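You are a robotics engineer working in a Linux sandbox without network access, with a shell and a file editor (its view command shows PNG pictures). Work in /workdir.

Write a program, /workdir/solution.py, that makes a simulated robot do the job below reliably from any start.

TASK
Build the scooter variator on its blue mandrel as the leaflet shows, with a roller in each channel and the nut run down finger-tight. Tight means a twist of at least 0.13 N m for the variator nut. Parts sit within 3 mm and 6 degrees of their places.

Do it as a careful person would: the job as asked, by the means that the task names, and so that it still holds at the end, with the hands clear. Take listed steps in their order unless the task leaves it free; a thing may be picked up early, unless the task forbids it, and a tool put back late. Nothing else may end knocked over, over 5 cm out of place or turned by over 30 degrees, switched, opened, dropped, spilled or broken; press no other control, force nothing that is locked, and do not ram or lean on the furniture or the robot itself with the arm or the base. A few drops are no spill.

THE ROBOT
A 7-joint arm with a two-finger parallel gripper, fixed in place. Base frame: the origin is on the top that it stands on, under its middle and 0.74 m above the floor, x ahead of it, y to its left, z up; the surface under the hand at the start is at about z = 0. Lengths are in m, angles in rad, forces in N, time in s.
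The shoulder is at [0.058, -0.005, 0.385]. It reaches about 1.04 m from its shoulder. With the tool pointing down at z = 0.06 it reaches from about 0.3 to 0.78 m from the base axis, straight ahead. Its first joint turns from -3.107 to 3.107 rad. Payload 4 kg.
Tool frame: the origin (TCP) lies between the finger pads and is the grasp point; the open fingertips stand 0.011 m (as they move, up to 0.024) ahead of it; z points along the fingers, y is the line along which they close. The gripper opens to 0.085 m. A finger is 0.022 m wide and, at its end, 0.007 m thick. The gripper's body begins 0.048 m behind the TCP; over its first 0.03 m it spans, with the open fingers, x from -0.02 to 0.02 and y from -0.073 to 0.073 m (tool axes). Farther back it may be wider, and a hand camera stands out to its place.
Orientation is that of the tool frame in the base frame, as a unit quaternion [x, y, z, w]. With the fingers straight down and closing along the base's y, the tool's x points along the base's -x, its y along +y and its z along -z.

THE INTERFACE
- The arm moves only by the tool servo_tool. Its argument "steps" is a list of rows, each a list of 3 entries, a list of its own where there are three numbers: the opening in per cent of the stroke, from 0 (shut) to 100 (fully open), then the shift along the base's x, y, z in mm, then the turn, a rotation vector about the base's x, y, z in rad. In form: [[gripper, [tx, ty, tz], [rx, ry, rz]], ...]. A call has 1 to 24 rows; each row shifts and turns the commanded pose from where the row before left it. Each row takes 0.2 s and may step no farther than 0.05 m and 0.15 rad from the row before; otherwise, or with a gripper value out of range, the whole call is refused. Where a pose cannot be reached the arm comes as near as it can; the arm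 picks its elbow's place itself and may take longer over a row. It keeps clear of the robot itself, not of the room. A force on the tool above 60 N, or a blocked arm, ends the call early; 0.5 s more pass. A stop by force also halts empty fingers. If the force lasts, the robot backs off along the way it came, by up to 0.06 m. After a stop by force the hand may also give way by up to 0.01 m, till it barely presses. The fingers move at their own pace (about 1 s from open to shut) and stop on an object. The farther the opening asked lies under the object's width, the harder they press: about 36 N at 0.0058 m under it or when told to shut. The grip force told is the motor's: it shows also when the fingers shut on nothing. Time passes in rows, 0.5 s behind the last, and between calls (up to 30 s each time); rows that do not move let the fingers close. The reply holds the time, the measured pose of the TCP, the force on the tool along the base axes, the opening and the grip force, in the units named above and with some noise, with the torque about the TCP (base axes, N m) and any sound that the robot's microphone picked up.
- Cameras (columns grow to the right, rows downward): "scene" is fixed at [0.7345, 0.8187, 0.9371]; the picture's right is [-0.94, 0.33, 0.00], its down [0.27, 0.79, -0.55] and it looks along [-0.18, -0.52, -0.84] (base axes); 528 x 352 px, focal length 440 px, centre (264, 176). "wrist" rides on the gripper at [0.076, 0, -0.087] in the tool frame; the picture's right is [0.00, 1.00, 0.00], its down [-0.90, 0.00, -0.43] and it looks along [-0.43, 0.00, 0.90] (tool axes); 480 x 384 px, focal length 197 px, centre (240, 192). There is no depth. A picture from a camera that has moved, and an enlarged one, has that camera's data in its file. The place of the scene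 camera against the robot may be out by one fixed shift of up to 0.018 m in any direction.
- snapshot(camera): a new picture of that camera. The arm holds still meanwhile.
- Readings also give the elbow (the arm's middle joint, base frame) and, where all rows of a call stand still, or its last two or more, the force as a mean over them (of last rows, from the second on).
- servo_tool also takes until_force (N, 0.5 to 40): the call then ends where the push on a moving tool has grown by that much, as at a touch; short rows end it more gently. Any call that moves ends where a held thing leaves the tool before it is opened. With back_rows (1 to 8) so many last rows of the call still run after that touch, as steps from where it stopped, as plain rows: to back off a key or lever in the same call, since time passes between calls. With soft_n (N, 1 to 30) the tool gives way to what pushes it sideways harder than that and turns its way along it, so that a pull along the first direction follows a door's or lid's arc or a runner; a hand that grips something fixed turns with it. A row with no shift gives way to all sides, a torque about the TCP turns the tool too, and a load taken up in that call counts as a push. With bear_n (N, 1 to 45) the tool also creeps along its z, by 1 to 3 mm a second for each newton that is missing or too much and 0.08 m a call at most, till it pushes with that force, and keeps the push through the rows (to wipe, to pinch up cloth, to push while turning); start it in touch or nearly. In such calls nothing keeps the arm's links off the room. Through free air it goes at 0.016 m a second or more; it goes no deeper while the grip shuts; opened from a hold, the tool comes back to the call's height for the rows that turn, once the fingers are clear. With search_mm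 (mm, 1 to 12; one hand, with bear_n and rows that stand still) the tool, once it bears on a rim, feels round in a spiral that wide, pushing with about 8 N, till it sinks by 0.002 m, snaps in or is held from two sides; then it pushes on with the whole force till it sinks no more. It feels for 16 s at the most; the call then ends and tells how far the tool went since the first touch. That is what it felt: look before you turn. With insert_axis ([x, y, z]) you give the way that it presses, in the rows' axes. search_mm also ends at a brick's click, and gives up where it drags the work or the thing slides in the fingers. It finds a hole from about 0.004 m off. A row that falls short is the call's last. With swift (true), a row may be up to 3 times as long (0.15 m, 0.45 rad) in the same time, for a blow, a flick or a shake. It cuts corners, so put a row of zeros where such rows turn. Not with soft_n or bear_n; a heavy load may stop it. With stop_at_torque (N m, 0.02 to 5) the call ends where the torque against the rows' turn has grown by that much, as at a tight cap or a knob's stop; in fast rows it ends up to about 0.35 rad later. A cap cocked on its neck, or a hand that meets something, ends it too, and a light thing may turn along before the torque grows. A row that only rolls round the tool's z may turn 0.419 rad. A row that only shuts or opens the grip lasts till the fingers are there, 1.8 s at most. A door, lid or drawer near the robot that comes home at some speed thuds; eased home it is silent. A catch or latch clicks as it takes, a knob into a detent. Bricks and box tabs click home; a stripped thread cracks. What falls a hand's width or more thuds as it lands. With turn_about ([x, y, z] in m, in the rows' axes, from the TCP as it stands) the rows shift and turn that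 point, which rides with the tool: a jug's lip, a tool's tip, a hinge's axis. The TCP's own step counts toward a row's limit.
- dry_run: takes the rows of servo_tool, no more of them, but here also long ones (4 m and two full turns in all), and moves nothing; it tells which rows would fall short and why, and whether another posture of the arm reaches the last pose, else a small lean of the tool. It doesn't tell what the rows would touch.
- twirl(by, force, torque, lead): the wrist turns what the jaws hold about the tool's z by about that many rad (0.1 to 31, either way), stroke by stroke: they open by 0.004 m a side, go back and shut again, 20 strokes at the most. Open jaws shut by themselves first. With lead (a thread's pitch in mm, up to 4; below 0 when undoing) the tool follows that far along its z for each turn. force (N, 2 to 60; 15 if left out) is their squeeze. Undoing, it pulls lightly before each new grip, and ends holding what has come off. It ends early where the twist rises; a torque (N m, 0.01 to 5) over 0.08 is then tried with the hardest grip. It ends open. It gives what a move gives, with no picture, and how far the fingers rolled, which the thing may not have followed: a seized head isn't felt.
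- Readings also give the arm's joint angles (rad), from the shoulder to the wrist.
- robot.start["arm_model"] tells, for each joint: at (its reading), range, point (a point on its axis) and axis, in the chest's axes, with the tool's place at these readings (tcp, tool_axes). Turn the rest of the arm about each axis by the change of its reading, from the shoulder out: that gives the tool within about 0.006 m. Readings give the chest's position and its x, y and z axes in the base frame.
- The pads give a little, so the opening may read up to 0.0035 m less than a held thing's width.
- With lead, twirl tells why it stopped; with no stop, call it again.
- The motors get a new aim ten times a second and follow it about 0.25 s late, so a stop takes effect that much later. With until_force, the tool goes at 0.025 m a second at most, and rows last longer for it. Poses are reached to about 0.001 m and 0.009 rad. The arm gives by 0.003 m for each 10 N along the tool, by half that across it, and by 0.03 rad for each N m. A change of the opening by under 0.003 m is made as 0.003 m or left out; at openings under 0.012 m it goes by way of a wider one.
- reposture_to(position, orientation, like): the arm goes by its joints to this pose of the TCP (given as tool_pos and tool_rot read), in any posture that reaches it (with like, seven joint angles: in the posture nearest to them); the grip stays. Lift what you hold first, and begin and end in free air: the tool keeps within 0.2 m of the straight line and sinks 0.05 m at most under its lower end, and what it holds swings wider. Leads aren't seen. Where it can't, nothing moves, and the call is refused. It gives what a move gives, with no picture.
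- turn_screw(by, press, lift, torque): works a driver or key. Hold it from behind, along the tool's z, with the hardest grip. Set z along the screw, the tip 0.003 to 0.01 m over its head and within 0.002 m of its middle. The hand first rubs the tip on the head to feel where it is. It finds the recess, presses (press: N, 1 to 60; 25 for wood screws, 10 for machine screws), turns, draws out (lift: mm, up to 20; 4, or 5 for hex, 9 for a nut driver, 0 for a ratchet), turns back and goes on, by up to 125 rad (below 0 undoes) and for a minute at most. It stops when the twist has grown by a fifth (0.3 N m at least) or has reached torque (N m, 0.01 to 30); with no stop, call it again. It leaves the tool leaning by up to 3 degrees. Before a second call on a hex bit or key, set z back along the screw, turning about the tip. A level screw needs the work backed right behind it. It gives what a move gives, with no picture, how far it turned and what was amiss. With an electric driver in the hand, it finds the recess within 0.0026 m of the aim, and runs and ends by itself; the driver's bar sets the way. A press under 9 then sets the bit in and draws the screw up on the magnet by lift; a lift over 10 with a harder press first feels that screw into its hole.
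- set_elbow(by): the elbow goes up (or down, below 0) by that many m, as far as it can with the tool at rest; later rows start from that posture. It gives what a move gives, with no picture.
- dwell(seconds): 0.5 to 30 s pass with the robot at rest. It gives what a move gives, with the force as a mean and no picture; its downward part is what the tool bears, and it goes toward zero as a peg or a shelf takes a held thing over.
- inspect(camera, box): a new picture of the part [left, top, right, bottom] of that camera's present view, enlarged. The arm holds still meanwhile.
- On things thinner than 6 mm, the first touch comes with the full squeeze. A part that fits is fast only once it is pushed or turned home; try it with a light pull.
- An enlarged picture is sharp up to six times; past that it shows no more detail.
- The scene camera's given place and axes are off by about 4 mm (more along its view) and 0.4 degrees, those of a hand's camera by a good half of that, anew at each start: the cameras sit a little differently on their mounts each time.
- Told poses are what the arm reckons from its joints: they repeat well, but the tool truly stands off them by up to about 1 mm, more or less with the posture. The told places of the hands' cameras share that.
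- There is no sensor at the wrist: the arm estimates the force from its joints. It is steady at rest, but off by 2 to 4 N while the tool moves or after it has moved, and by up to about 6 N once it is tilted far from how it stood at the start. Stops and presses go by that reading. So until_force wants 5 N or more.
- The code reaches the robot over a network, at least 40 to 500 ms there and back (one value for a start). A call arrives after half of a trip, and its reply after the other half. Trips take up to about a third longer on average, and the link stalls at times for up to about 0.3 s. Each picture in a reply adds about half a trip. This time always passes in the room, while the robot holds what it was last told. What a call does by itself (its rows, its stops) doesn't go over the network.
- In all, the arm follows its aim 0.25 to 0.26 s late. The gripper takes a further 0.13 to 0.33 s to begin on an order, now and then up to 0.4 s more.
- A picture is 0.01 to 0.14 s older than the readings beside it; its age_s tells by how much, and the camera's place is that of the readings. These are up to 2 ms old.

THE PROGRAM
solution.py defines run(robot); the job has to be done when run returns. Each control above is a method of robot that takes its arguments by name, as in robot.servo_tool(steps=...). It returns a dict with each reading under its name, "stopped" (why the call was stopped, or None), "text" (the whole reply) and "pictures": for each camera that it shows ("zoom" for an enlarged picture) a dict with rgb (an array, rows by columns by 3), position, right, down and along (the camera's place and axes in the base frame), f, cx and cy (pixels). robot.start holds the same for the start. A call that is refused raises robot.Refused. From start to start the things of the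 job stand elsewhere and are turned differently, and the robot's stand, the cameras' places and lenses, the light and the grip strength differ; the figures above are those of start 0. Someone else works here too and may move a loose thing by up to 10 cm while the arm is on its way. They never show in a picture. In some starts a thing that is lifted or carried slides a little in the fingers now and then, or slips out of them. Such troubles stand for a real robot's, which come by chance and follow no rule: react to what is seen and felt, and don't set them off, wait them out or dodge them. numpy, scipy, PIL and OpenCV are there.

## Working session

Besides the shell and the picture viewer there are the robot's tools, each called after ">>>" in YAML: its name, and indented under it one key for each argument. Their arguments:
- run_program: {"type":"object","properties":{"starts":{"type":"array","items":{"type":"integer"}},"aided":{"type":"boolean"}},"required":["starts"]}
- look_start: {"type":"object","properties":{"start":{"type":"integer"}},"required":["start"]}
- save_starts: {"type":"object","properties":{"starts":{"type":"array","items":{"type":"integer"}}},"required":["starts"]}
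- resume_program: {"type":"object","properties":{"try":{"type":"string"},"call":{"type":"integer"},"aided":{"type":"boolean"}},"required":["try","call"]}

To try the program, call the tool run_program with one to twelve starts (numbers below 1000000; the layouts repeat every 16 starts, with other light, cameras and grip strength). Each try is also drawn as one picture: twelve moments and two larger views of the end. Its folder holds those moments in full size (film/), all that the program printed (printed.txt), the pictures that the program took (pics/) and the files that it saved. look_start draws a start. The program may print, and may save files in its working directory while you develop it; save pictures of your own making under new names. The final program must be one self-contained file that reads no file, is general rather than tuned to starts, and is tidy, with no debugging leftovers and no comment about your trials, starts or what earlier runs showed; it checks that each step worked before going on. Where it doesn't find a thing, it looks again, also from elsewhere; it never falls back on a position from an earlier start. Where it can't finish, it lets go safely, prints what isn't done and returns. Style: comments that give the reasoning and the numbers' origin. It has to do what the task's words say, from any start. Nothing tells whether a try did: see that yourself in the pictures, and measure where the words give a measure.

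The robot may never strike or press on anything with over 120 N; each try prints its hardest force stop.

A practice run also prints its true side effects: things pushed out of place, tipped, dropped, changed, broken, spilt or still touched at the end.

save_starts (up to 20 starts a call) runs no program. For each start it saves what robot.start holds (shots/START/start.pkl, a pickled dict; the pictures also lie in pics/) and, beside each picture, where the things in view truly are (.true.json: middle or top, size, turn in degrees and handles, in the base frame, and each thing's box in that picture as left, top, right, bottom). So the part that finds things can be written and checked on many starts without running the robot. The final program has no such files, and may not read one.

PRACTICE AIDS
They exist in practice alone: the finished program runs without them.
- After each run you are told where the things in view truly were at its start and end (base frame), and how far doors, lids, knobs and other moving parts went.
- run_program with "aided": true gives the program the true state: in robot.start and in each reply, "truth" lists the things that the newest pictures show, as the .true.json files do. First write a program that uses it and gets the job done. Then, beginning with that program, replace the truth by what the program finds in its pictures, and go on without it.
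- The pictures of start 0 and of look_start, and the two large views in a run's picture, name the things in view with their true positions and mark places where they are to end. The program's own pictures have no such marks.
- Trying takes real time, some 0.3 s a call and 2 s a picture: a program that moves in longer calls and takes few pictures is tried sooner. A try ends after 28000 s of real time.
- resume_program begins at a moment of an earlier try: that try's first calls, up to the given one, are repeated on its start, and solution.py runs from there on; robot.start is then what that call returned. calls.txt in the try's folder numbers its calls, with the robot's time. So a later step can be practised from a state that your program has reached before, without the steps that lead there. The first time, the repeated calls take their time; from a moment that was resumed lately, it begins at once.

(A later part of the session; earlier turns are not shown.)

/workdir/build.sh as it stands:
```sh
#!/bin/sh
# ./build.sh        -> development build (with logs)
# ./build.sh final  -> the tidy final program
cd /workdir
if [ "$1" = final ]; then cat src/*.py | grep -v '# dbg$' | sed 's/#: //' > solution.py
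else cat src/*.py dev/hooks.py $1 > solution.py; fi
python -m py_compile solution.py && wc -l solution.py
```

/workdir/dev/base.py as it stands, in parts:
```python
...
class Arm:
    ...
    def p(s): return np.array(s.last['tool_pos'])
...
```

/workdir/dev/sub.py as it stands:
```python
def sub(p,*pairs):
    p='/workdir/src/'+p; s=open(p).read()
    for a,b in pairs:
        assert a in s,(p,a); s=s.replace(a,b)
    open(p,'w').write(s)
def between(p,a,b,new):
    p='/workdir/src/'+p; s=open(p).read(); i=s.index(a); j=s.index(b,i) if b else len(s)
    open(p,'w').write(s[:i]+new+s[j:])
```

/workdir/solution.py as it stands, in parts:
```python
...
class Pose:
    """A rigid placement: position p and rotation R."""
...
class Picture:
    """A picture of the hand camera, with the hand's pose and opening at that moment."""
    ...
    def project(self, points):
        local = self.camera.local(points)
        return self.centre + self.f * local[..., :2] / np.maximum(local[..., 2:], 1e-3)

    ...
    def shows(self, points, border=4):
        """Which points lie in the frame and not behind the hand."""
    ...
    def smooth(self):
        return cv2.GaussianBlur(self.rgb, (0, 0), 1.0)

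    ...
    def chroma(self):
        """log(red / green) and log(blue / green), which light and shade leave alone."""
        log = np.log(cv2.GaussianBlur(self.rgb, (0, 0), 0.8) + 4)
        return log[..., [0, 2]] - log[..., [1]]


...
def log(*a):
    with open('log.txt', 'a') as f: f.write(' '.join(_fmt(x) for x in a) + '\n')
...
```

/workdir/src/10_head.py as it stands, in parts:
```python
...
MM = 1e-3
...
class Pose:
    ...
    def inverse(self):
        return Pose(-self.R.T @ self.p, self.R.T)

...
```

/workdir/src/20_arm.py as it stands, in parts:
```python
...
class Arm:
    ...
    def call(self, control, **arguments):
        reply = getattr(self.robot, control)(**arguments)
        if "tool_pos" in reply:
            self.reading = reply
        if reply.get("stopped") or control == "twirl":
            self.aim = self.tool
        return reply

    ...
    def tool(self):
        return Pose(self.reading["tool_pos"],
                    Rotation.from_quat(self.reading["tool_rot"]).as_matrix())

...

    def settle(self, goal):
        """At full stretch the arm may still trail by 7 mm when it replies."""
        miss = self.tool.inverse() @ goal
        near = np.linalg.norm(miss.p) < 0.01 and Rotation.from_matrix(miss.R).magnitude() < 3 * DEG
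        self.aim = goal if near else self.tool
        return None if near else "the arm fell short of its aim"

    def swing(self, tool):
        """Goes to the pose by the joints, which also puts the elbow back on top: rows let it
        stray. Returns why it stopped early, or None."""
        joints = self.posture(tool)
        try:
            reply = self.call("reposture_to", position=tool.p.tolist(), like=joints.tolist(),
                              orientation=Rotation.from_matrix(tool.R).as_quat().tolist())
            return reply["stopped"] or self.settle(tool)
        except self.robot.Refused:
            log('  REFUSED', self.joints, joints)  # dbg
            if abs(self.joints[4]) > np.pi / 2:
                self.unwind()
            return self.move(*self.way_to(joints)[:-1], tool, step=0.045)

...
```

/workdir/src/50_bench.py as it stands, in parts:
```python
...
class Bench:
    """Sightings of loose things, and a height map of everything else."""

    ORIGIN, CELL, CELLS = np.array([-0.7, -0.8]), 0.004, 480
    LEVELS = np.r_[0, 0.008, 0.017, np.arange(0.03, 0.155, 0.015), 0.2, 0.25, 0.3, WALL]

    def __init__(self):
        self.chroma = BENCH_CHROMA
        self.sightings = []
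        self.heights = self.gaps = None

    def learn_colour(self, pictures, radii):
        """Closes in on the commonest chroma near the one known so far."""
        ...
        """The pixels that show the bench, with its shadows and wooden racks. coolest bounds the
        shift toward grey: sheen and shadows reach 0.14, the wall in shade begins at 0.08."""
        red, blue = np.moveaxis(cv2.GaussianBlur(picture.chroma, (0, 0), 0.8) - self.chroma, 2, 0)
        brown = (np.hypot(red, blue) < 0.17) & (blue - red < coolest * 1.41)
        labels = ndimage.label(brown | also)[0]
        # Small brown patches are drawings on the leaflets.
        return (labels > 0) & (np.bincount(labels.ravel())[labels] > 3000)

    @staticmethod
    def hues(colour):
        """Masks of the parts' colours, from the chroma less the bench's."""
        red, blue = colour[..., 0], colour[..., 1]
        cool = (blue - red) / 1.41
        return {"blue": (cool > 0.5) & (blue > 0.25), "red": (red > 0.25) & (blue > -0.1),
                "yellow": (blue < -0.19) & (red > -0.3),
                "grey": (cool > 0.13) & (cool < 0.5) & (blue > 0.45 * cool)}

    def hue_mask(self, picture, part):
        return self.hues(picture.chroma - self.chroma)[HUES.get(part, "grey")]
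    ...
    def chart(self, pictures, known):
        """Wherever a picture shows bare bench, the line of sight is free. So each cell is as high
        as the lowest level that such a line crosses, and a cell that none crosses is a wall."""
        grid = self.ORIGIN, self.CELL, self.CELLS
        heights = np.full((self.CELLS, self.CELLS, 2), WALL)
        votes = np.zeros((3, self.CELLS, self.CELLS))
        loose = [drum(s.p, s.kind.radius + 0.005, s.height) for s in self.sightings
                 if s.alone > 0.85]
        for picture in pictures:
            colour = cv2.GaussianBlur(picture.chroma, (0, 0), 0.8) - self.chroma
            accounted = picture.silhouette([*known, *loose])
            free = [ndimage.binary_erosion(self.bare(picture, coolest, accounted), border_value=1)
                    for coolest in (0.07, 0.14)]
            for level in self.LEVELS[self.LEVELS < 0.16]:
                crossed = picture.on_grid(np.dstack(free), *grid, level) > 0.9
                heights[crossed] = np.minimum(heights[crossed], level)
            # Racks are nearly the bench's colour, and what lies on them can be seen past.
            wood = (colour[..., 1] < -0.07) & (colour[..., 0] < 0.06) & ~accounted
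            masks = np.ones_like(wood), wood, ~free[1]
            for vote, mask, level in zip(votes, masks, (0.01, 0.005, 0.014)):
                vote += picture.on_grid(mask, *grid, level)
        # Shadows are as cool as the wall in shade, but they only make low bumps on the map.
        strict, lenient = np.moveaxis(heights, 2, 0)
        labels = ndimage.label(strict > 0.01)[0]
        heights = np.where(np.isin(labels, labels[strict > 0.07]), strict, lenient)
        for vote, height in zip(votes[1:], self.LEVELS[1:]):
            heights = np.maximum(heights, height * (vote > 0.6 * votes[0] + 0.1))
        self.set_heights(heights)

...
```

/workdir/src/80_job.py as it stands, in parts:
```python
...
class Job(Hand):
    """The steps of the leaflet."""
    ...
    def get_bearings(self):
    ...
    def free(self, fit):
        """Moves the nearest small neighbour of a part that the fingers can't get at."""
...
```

View /tmp/m.png

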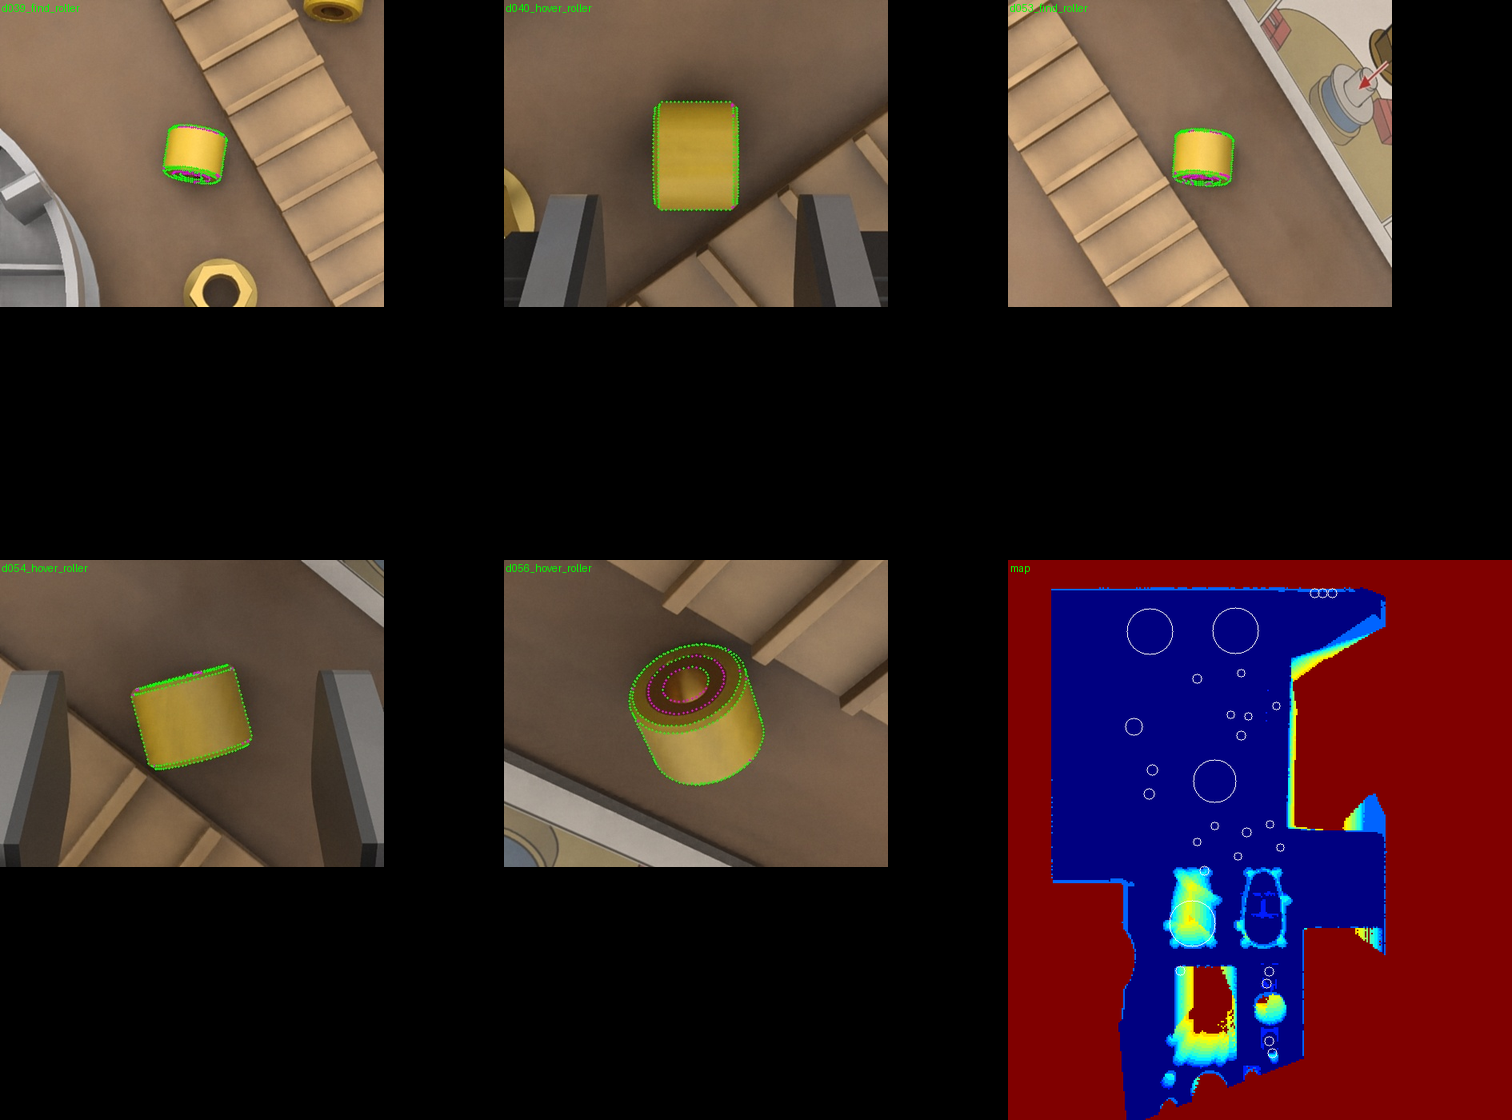

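```bash
cd /workdir && cat > dev/rack.py <<'EOF'
import pickle, zlib, numpy as np, sys, glob
H={0:(.735,.12,-135),1:(.735,.12,-135),2:(.435,.555,-90),3:(.735,.12,-135),4:(.435,.605,-90),5:(.735,.12,-135),6:(.594,.049,-135),7:(.385,.505,-90),12:(.435,.555,-90),13:(.435,.606,-90),14:(.435,.555,-90),15:(.603,.079,-138)}
for d in sorted(glob.glob('runs/%s_start*'%sys.argv[1])):
    k=int(d.split('start')[1])%16
    if k not in H: continue
    st=pickle.loads(zlib.decompress(open(d+'/state_00.bin','rb').read()))
    x,y,a=H[k]; a=np.radians(a); u=np.array([np.cos(a),np.sin(a)]); v=np.array([-u[1],u[0]])
    P=np.array([[x,y]+u*s+v*t for s in np.arange(-.07,.071,.004) for t in (-.008,0,.008)])
    c,r=np.round((P-[-.7,-.8])/.004).astype(int).T
    print(d,k,'covered %.2f'%(st['gaps'][0][0][r,c]<=0).mean(),st['chroma'].round(2))
EOF
python dev/rack.py 037; ls runs/037_start141/pics 2>/dev/null | head -3; ls shots | head -30 | tr '\n' ' '; ls dev
```

```text
runs/037_start140 12 covered 0.04 [ 0.22 -0.18]
runs/037_start141 13 covered 0.02 [ 0.22 -0.24]
runs/037_start142 14 covered 0.02 [ 0.21 -0.19]
runs/037_start143 15 covered 0.00 [ 0.24 -0.22]
runs/037_start144 0 covered 0.86 [ 0.26 -0.26]
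runs/037_start145 1 covered 0.00 [ 0.22 -0.21]
runs/037_start146 2 covered 0.71 [ 0.17 -0.18]
runs/037_start147 3 covered 0.01 [ 0.21 -0.2 ]
runs/037_start148 4 covered 0.77 [ 0.27 -0.25]
runs/037_start149 5 covered 0.46 [ 0.22 -0.21]
runs/037_start150 6 covered 0.00 [ 0.25 -0.22]
runs/037_start151 7 covered 0.00 [ 0.2  -0.16]
0 1 10 1000 11 12 13 14 15 16 2 22 3 32 4 5 6 7 8 9 D.pkl
base.py
cal0.pkl
cal2.pkl
cal3.pkl
cal4.pkl
cal5.pkl
cal6.pkl
cal7.pkl
cal8.pkl
case.py
col.py
dimfit.py
drop.py
drops.py
e1.py
e2.py
e3.py
e4.py
e5.py
e6.py
e7.py
e8.py
ed.py
hooks.py
ins.py
ins2.py
ins3.py
m1.py
m2.py
m3.py
meas.py
off.py
plan.py
plan2.py
rack.py
slips.py
sub.py
t1.py
t_ba.py
t_bench.py
t_c.py
t_cal.py
t_chk.py
t_miss.py
t_miss2.py
t_nut.py
t_nut2.py
t_post.py
t_rol.py
t_rol2.py
t_seg.py
t_spot.py
t_x.py
t_y.py
t_yaw.py
t_z.py
```

```bash
cd /workdir && cat dev/base.py | head -40; cat > dev/t_rack.py <<'EOF'
import pickle, zlib, numpy as np, sys, glob, cv2
sys.path.insert(0,'/workdir')
import solution as S
from solution import *
H={0:(.735,.12,-135),1:(.735,.12,-135),2:(.435,.555,-90),3:(.735,.12,-135),4:(.435,.605,-90),5:(.735,.12,-135),6:(.594,.049,-135),7:(.385,.505,-90),12:(.435,.555,-90),13:(.435,.606,-90),14:(.435,.555,-90),15:(.603,.079,-138)}
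def load(f):
    d=pickle.load(open(f,'rb')); p=Picture.__new__(Picture)
    p.rgb=cv2.imdecode(d['jpg'],1).astype(np.float32); p.told=Pose(*d['told']); p.camera=Pose(*d['camera']); p.tool=Pose(*d['tool']); p.f=d['f']; p.centre=d['centre']; p.width=d['width']; p.size=np.array(p.rgb.shape[1::-1]); return p
if __name__=='__main__':
  tiles=[]
  for d in sorted(glob.glob('runs/%s_start*'%sys.argv[1])):
    k=int(d.split('start')[1])%16
    st=pickle.loads(zlib.decompress(open(d+'/state_00.bin','rb').read()))
    x,y,a=H[k]; a=np.radians(a); u=np.array([np.cos(a),np.sin(a),0]); v=np.array([-u[1],u[0],0])
    pic=load(sorted(glob.glob(d+'/d*_mandrel_mandrel.pkl'))[-1])
    def samp(ts):
        P=np.array([[x,y,.006]+u*s+v*t for s in np.arange(-.07,.071,.004) for t in ts]); px=np.round(pic.project(P)).astype(int)
        ok=pic.shows(P); px=px[ok]
        return np.c_[pic.chroma[px[:,1],px[:,0]]-st['chroma'],np.log(pic.smooth.mean(2)+4)[px[:,1],px[:,0]]]
    a,b=samp((-.008,0,.008)),samp((-.03,-.025,.025,.03))
    print(d[5:],k,len(a),'rack',np.median(a,0).round(2),a.std(0).round(2),'bench',np.median(b,0).round(2),'diff',(np.median(a,0)-np.median(b,0)).round(2))
    tiles.append(pic.rgb.astype(np.uint8)[...,::-1])
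  cv2.imwrite('/tmp/m.png',np.vstack([np.hstack(tiles[i:i+4]) for i in (0,4,8)]))
EOF
python dev/t_rack.py 037
```

```text
import numpy as np, time, pickle
from scipy.spatial.transform import Rotation as Rot
import cv2
Z=np.array([0,0,1.])
CAM=np.array([0.076,0,-0.087])
def tool_rot(yaw,tilt=0.):
    """tool x (camera side) points along yaw; fingers lean toward that side by tilt"""
    x=np.array([np.cos(yaw),np.sin(yaw),0]); z=-Z; y=np.cross(z,x)
    x,z=x*np.cos(tilt)-z*np.sin(tilt), z*np.cos(tilt)+x*np.sin(tilt)
    return np.column_stack([x,y,z])
class Kin:
    def __init__(s,st):
        m=st['arm_model']; s.q0=np.array(m['at']); s.rng=np.array(m['range'])
        C=np.array(st['chest axes']).T; c=np.array(st['chest position'])
        s.pt=np.array(m['point'])@C.T+c; s.ax=np.array(m['axis'])@C.T
        s.ax/=np.linalg.norm(s.ax,axis=1)[:,None]
        s.tcp=C@m['tcp']+c; s.R=Rot.from_matrix(C@np.array(m['tool_axes']).T).as_matrix()
    def fk(s,q):
        Rs=Rot.from_rotvec(s.ax*(q-s.q0)[:,None]).as_matrix()
        R=np.eye(3);t=np.zeros(3);P=[];A=[]
        for i in range(7):
            P.append(R@s.pt[i]+t);A.append(R@s.ax[i])
            t=t+R@(s.pt[i]-Rs[i]@s.pt[i]);R=R@Rs[i]
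        return R@s.tcp+t,R@s.R,np.array(P),np.array(A)
    def ik(s,p,R,q=None):
        if q is None:
            w=p-0.31*R[:,2]; az=np.arctan2(w[1],w[0]-0.06)
            j7=(np.arctan2(R[1,0],R[0,0])-az+np.pi)%(2*np.pi)-np.pi
            q=np.array([az,0.6,0,1.3,0,1.1,j7])
        q=np.array(q,float)
        for it in range(60):
            t,Q,P,A=s.fk(q)
            e=np.r_[p-t,0.3*Rot.from_matrix(R@Q.T).as_rotvec()]
            if np.linalg.norm(e)<1e-4: return q
            J=np.vstack([np.cross(A,t-P).T,0.3*A.T]); J[:,2]*=0.1
            d=J.T@np.linalg.solve(J@J.T+1e-4*np.eye(6),e); d[2]*=0.1
            q=np.clip(q+d*min(1,0.4/np.abs(d).max()),s.rng[:,0]+0.03,s.rng[:,1]-0.03)
        return None
class Arm:
    def __init__(s,robot):
037_start140 12 108 rack [-0.01 -0.06  4.86] [0.01 0.1  0.08] bench [0.01 0.   4.59] diff [-0.02 -0.06  0.27]
037_start141 13 107 rack [-0.01 -0.06  5.09] [0.01 0.01 0.07] bench [-0.    0.01  4.79] diff [-0.01 -0.07  0.29]
037_start142 14 108 rack [-0.02 -0.03  4.95] [0.02 0.04 0.1 ] bench [ 0.02 -0.02  4.58] diff [-0.04 -0.01  0.37]
037_start143 15 108 rack [-0.02 -0.04  5.11] [0.01 0.01 0.06] bench [-0.01  0.02  4.89] diff [-0.01 -0.06  0.22]
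037_start144 0 108 rack [ 0.03 -0.16  5.04] [0.01 0.04 0.1 ] bench [ 0.03 -0.03  4.87] diff [ 0.   -0.13  0.17]
037_start145 1 108 rack [-0.01 -0.05  5.07] [0.01 0.01 0.07] bench [0.   0.01 4.81] diff [-0.01 -0.06  0.26]
037_start146 2 108 rack [ 0.03 -0.15  4.77] [0.01 0.04 0.08] bench [ 0.01 -0.01  4.55] diff [ 0.01 -0.14  0.22]
037_start147 3 108 rack [-0.   -0.06  5.17] [0.01 0.01 0.08] bench [ 0.01 -0.    4.88] diff [-0.01 -0.05  0.29]
037_start148 4 105 rack [ 0.03 -0.17  4.74] [0.02 0.05 0.09] bench [ 0.03 -0.06  4.46] diff [-0.   -0.12  0.28]
037_start149 5 108 rack [ 0.   -0.09  4.7 ] [0.01 0.03 0.1 ] bench [0.01 0.01 4.46] diff [-0.01 -0.1   0.25]
037_start150 6 108 rack [-0.02 -0.04  5.3 ] [0.02 0.01 0.05] bench [-0.    0.01  5.04] diff [-0.01 -0.06  0.26]
037_start151 7 108 rack [-0.02 -0.02  5.12] [0.   0.01 0.06] bench [-0.01  0.03  4.83] diff [-0.01 -0.04  0.29]
```

View /tmp/m.png

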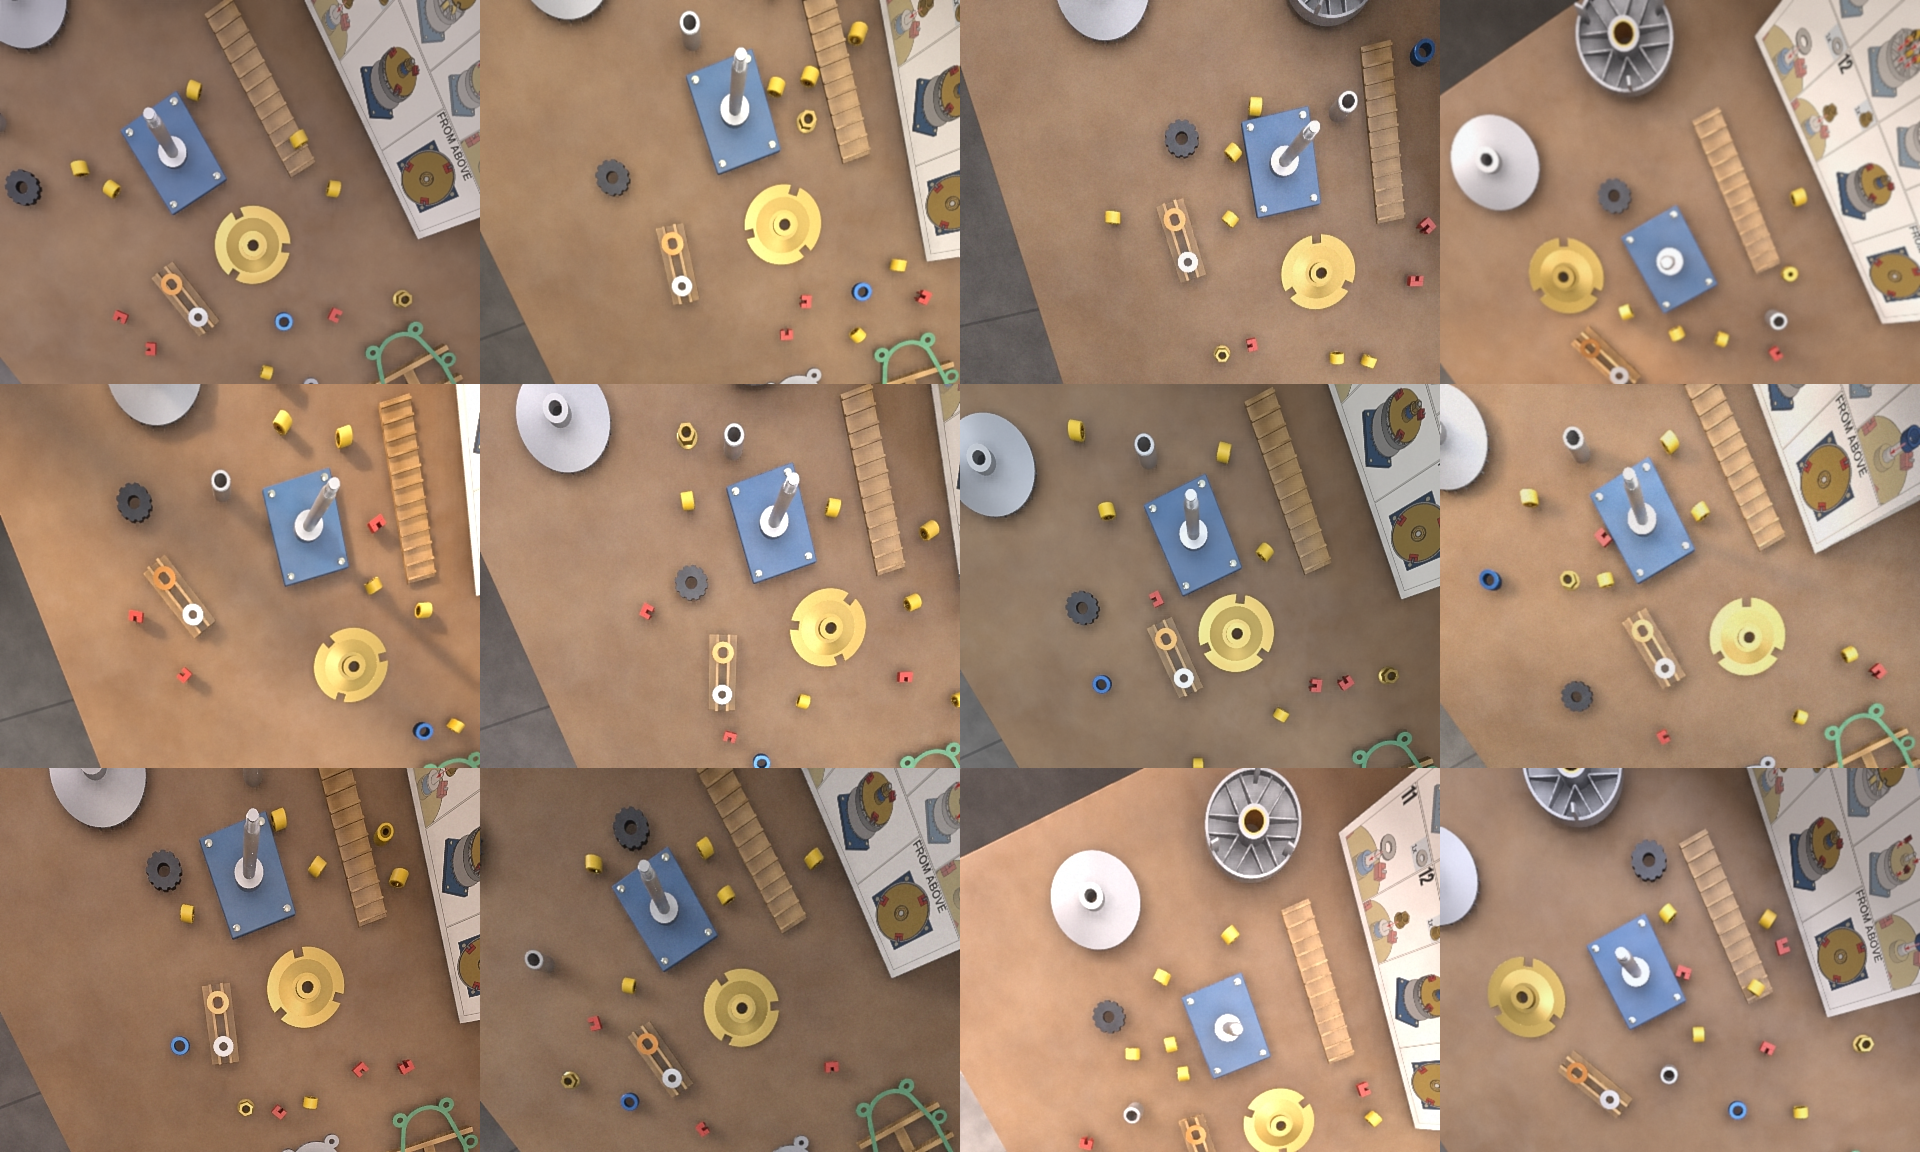

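```bash
cd /workdir && cat > dev/t_rack2.py <<'EOF'
from t_rack import *
tiles=[]
for d in sorted(glob.glob('runs/%s_start*'%sys.argv[1])):
    st=pickle.loads(zlib.decompress(open(d+'/state_00.bin','rb').read()))
    pic=load(sorted(glob.glob(d+'/d*_mandrel_mandrel.pkl'))[-1])
    colour = cv2.GaussianBlur(pic.chroma, (0, 0), 0.8) - st['chroma']
    green = pic.smooth[...,1].astype(np.uint8)
    paler = np.log((green + 4.0) / (cv2.medianBlur(green, 91) + 4.0))
    wood = (paler - colour[..., 1] > 0.2) & (np.linalg.norm(colour, axis=2) < 0.25)
    im=pic.rgb.astype(np.uint8).copy(); im[wood]=(0,255,0)
    tiles.append(im[...,::-1])
cv2.imwrite('/tmp/m.png',cv2.resize(np.vstack([np.hstack(tiles[i:i+4]) for i in (0,4,8)]),None,fx=.8,fy=.8,interpolation=cv2.INTER_AREA))
EOF
PYTHONPATH=dev python dev/t_rack2.py 037
```

```text
Traceback (most recent call last):
  File "/workdir/dev/t_rack2.py", line 1, in <module>
    from t_rack import *
  File "/workdir/dev/t_rack.py", line 1, in <module>
    import pickle, zlib, numpy as np, sys, glob, cv2
ModuleNotFoundError: No module named 'cv2'
```

View /tmp/m.png

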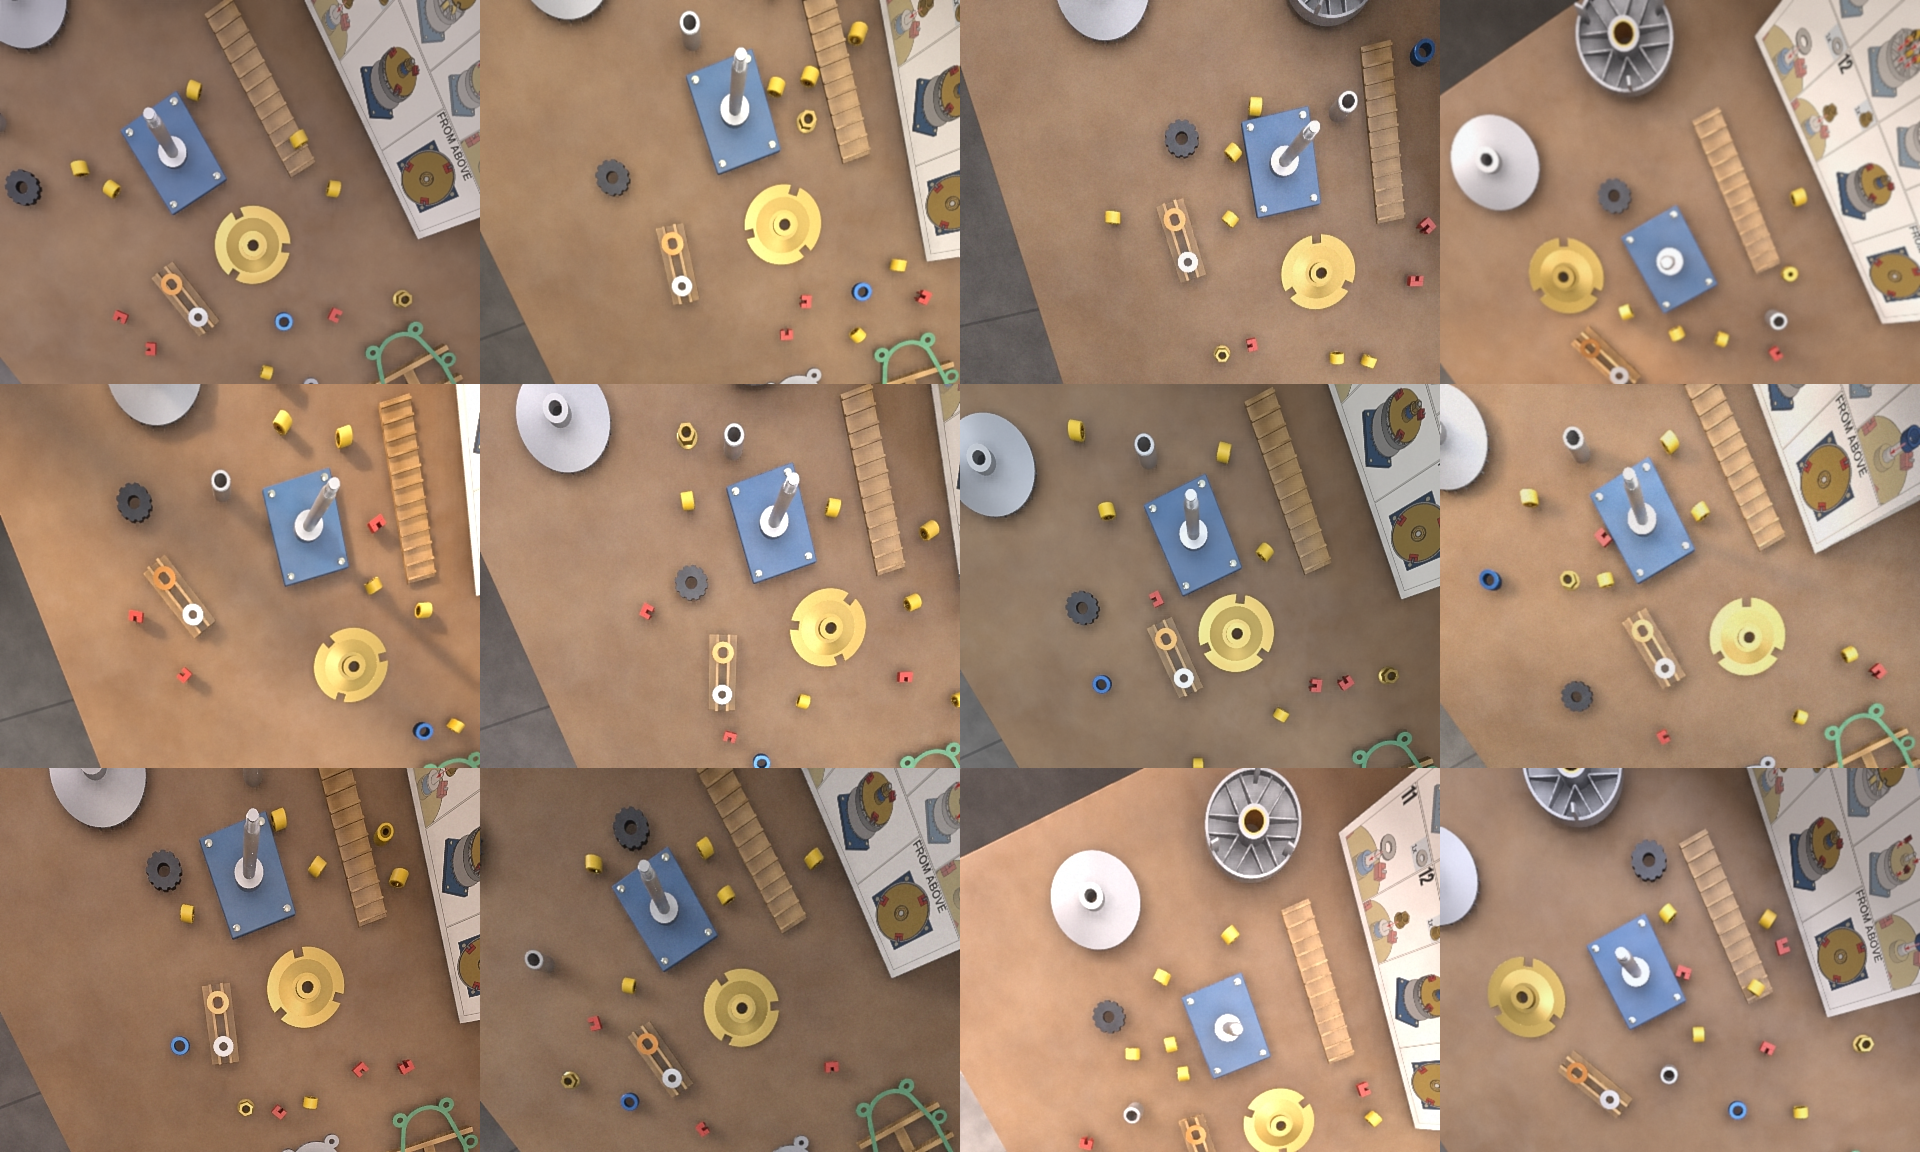

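```bash
cd /workdir && python dev/t_rack2.py 037
```

```text
(no output)
```

View /tmp/m.png

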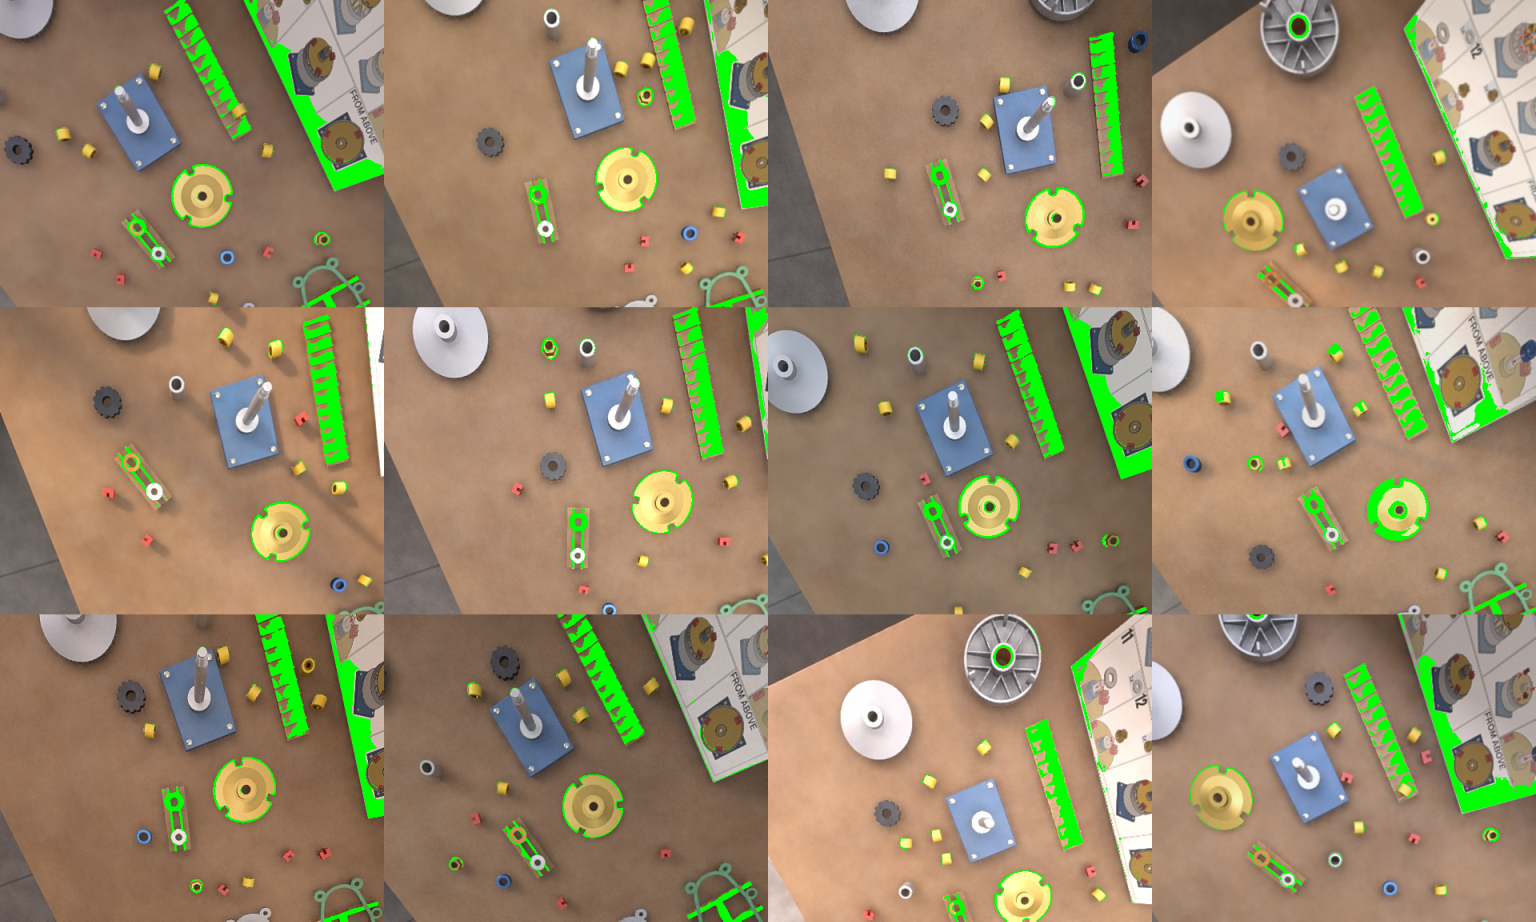

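```bash
cd /workdir && cat > dev/ed.py <<'EOF'
from sub import *
sub('50_bench.py',
('LEVELS = np.r_[0, 0.008, 0.017,','LEVELS = np.r_[0, 0.0065, 0.017,'),
('''    @staticmethod
    def hues(colour):
''','''    def wood(self, picture):
        """The pixels that show a rack: nearly of the bench's hue, but by a fifth or more paler or
        yellower than what lies round them. The median spans three widths of a rack."""
        colour, green = picture.chroma - self.chroma, picture.smooth[..., 1].astype(np.uint8)
        paler = np.log((green + 4.0) / (cv2.medianBlur(green, 91) + 4.0))
        wood = (paler - colour[..., 1] > 0.17) & (np.linalg.norm(colour, axis=2) < 0.25)
        return ndimage.binary_closing(wood, iterations=3)

    @staticmethod
    def hues(colour):
'''),
('''            colour = cv2.GaussianBlur(picture.chroma, (0, 0), 0.8) - self.chroma
            accounted =''','''            accounted ='''),
('''            # Racks are nearly the bench's colour, and what lies on them can be seen past.
            wood = (colour[..., 1] < -0.07) & (colour[..., 0] < 0.06) & ~accounted
            masks = np.ones_like(wood), wood, ~free[1]
''','''            # Racks pass for bare bench, and what lies on them can be seen past. So a cell is also
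            # raised where most of the pictures that cover it show such a thing.
            masks = np.ones_like(accounted), self.wood(picture) & ~accounted, ~free[1]
'''))
between('20_arm.py','    def settle(self, goal):','    def swing(','''    def settle(self, goal):
        """With a load at full stretch, the arm may still be 15 mm from its aim when it replies."""
        for _ in range(3):
            miss = self.tool.inverse() @ goal
            if np.linalg.norm(miss.p) < 0.008 and Rotation.from_matrix(miss.R).magnitude() < 0.05:
                self.aim = goal
                return None
            log('  unsettled', miss.p / MM)  # dbg
            self.call("dwell", seconds=1.0)
        self.aim = self.tool
        return "the arm fell short of its aim"

''')
EOF
cd dev && python ed.py && cd .. && cat > dev/e9.py <<'EOF'

def run(robot):
    job = Job(robot); job.get_bearings()
    B = job.bench
    open('state_00.bin', 'wb').write(_zl.compress(_pk.dumps(dict(chroma=B.chroma, gaps=[g.astype(np.float16) for g in B.gaps]))))
EOF
./build.sh dev/e9.py
```

```text
2341 solution.py
```

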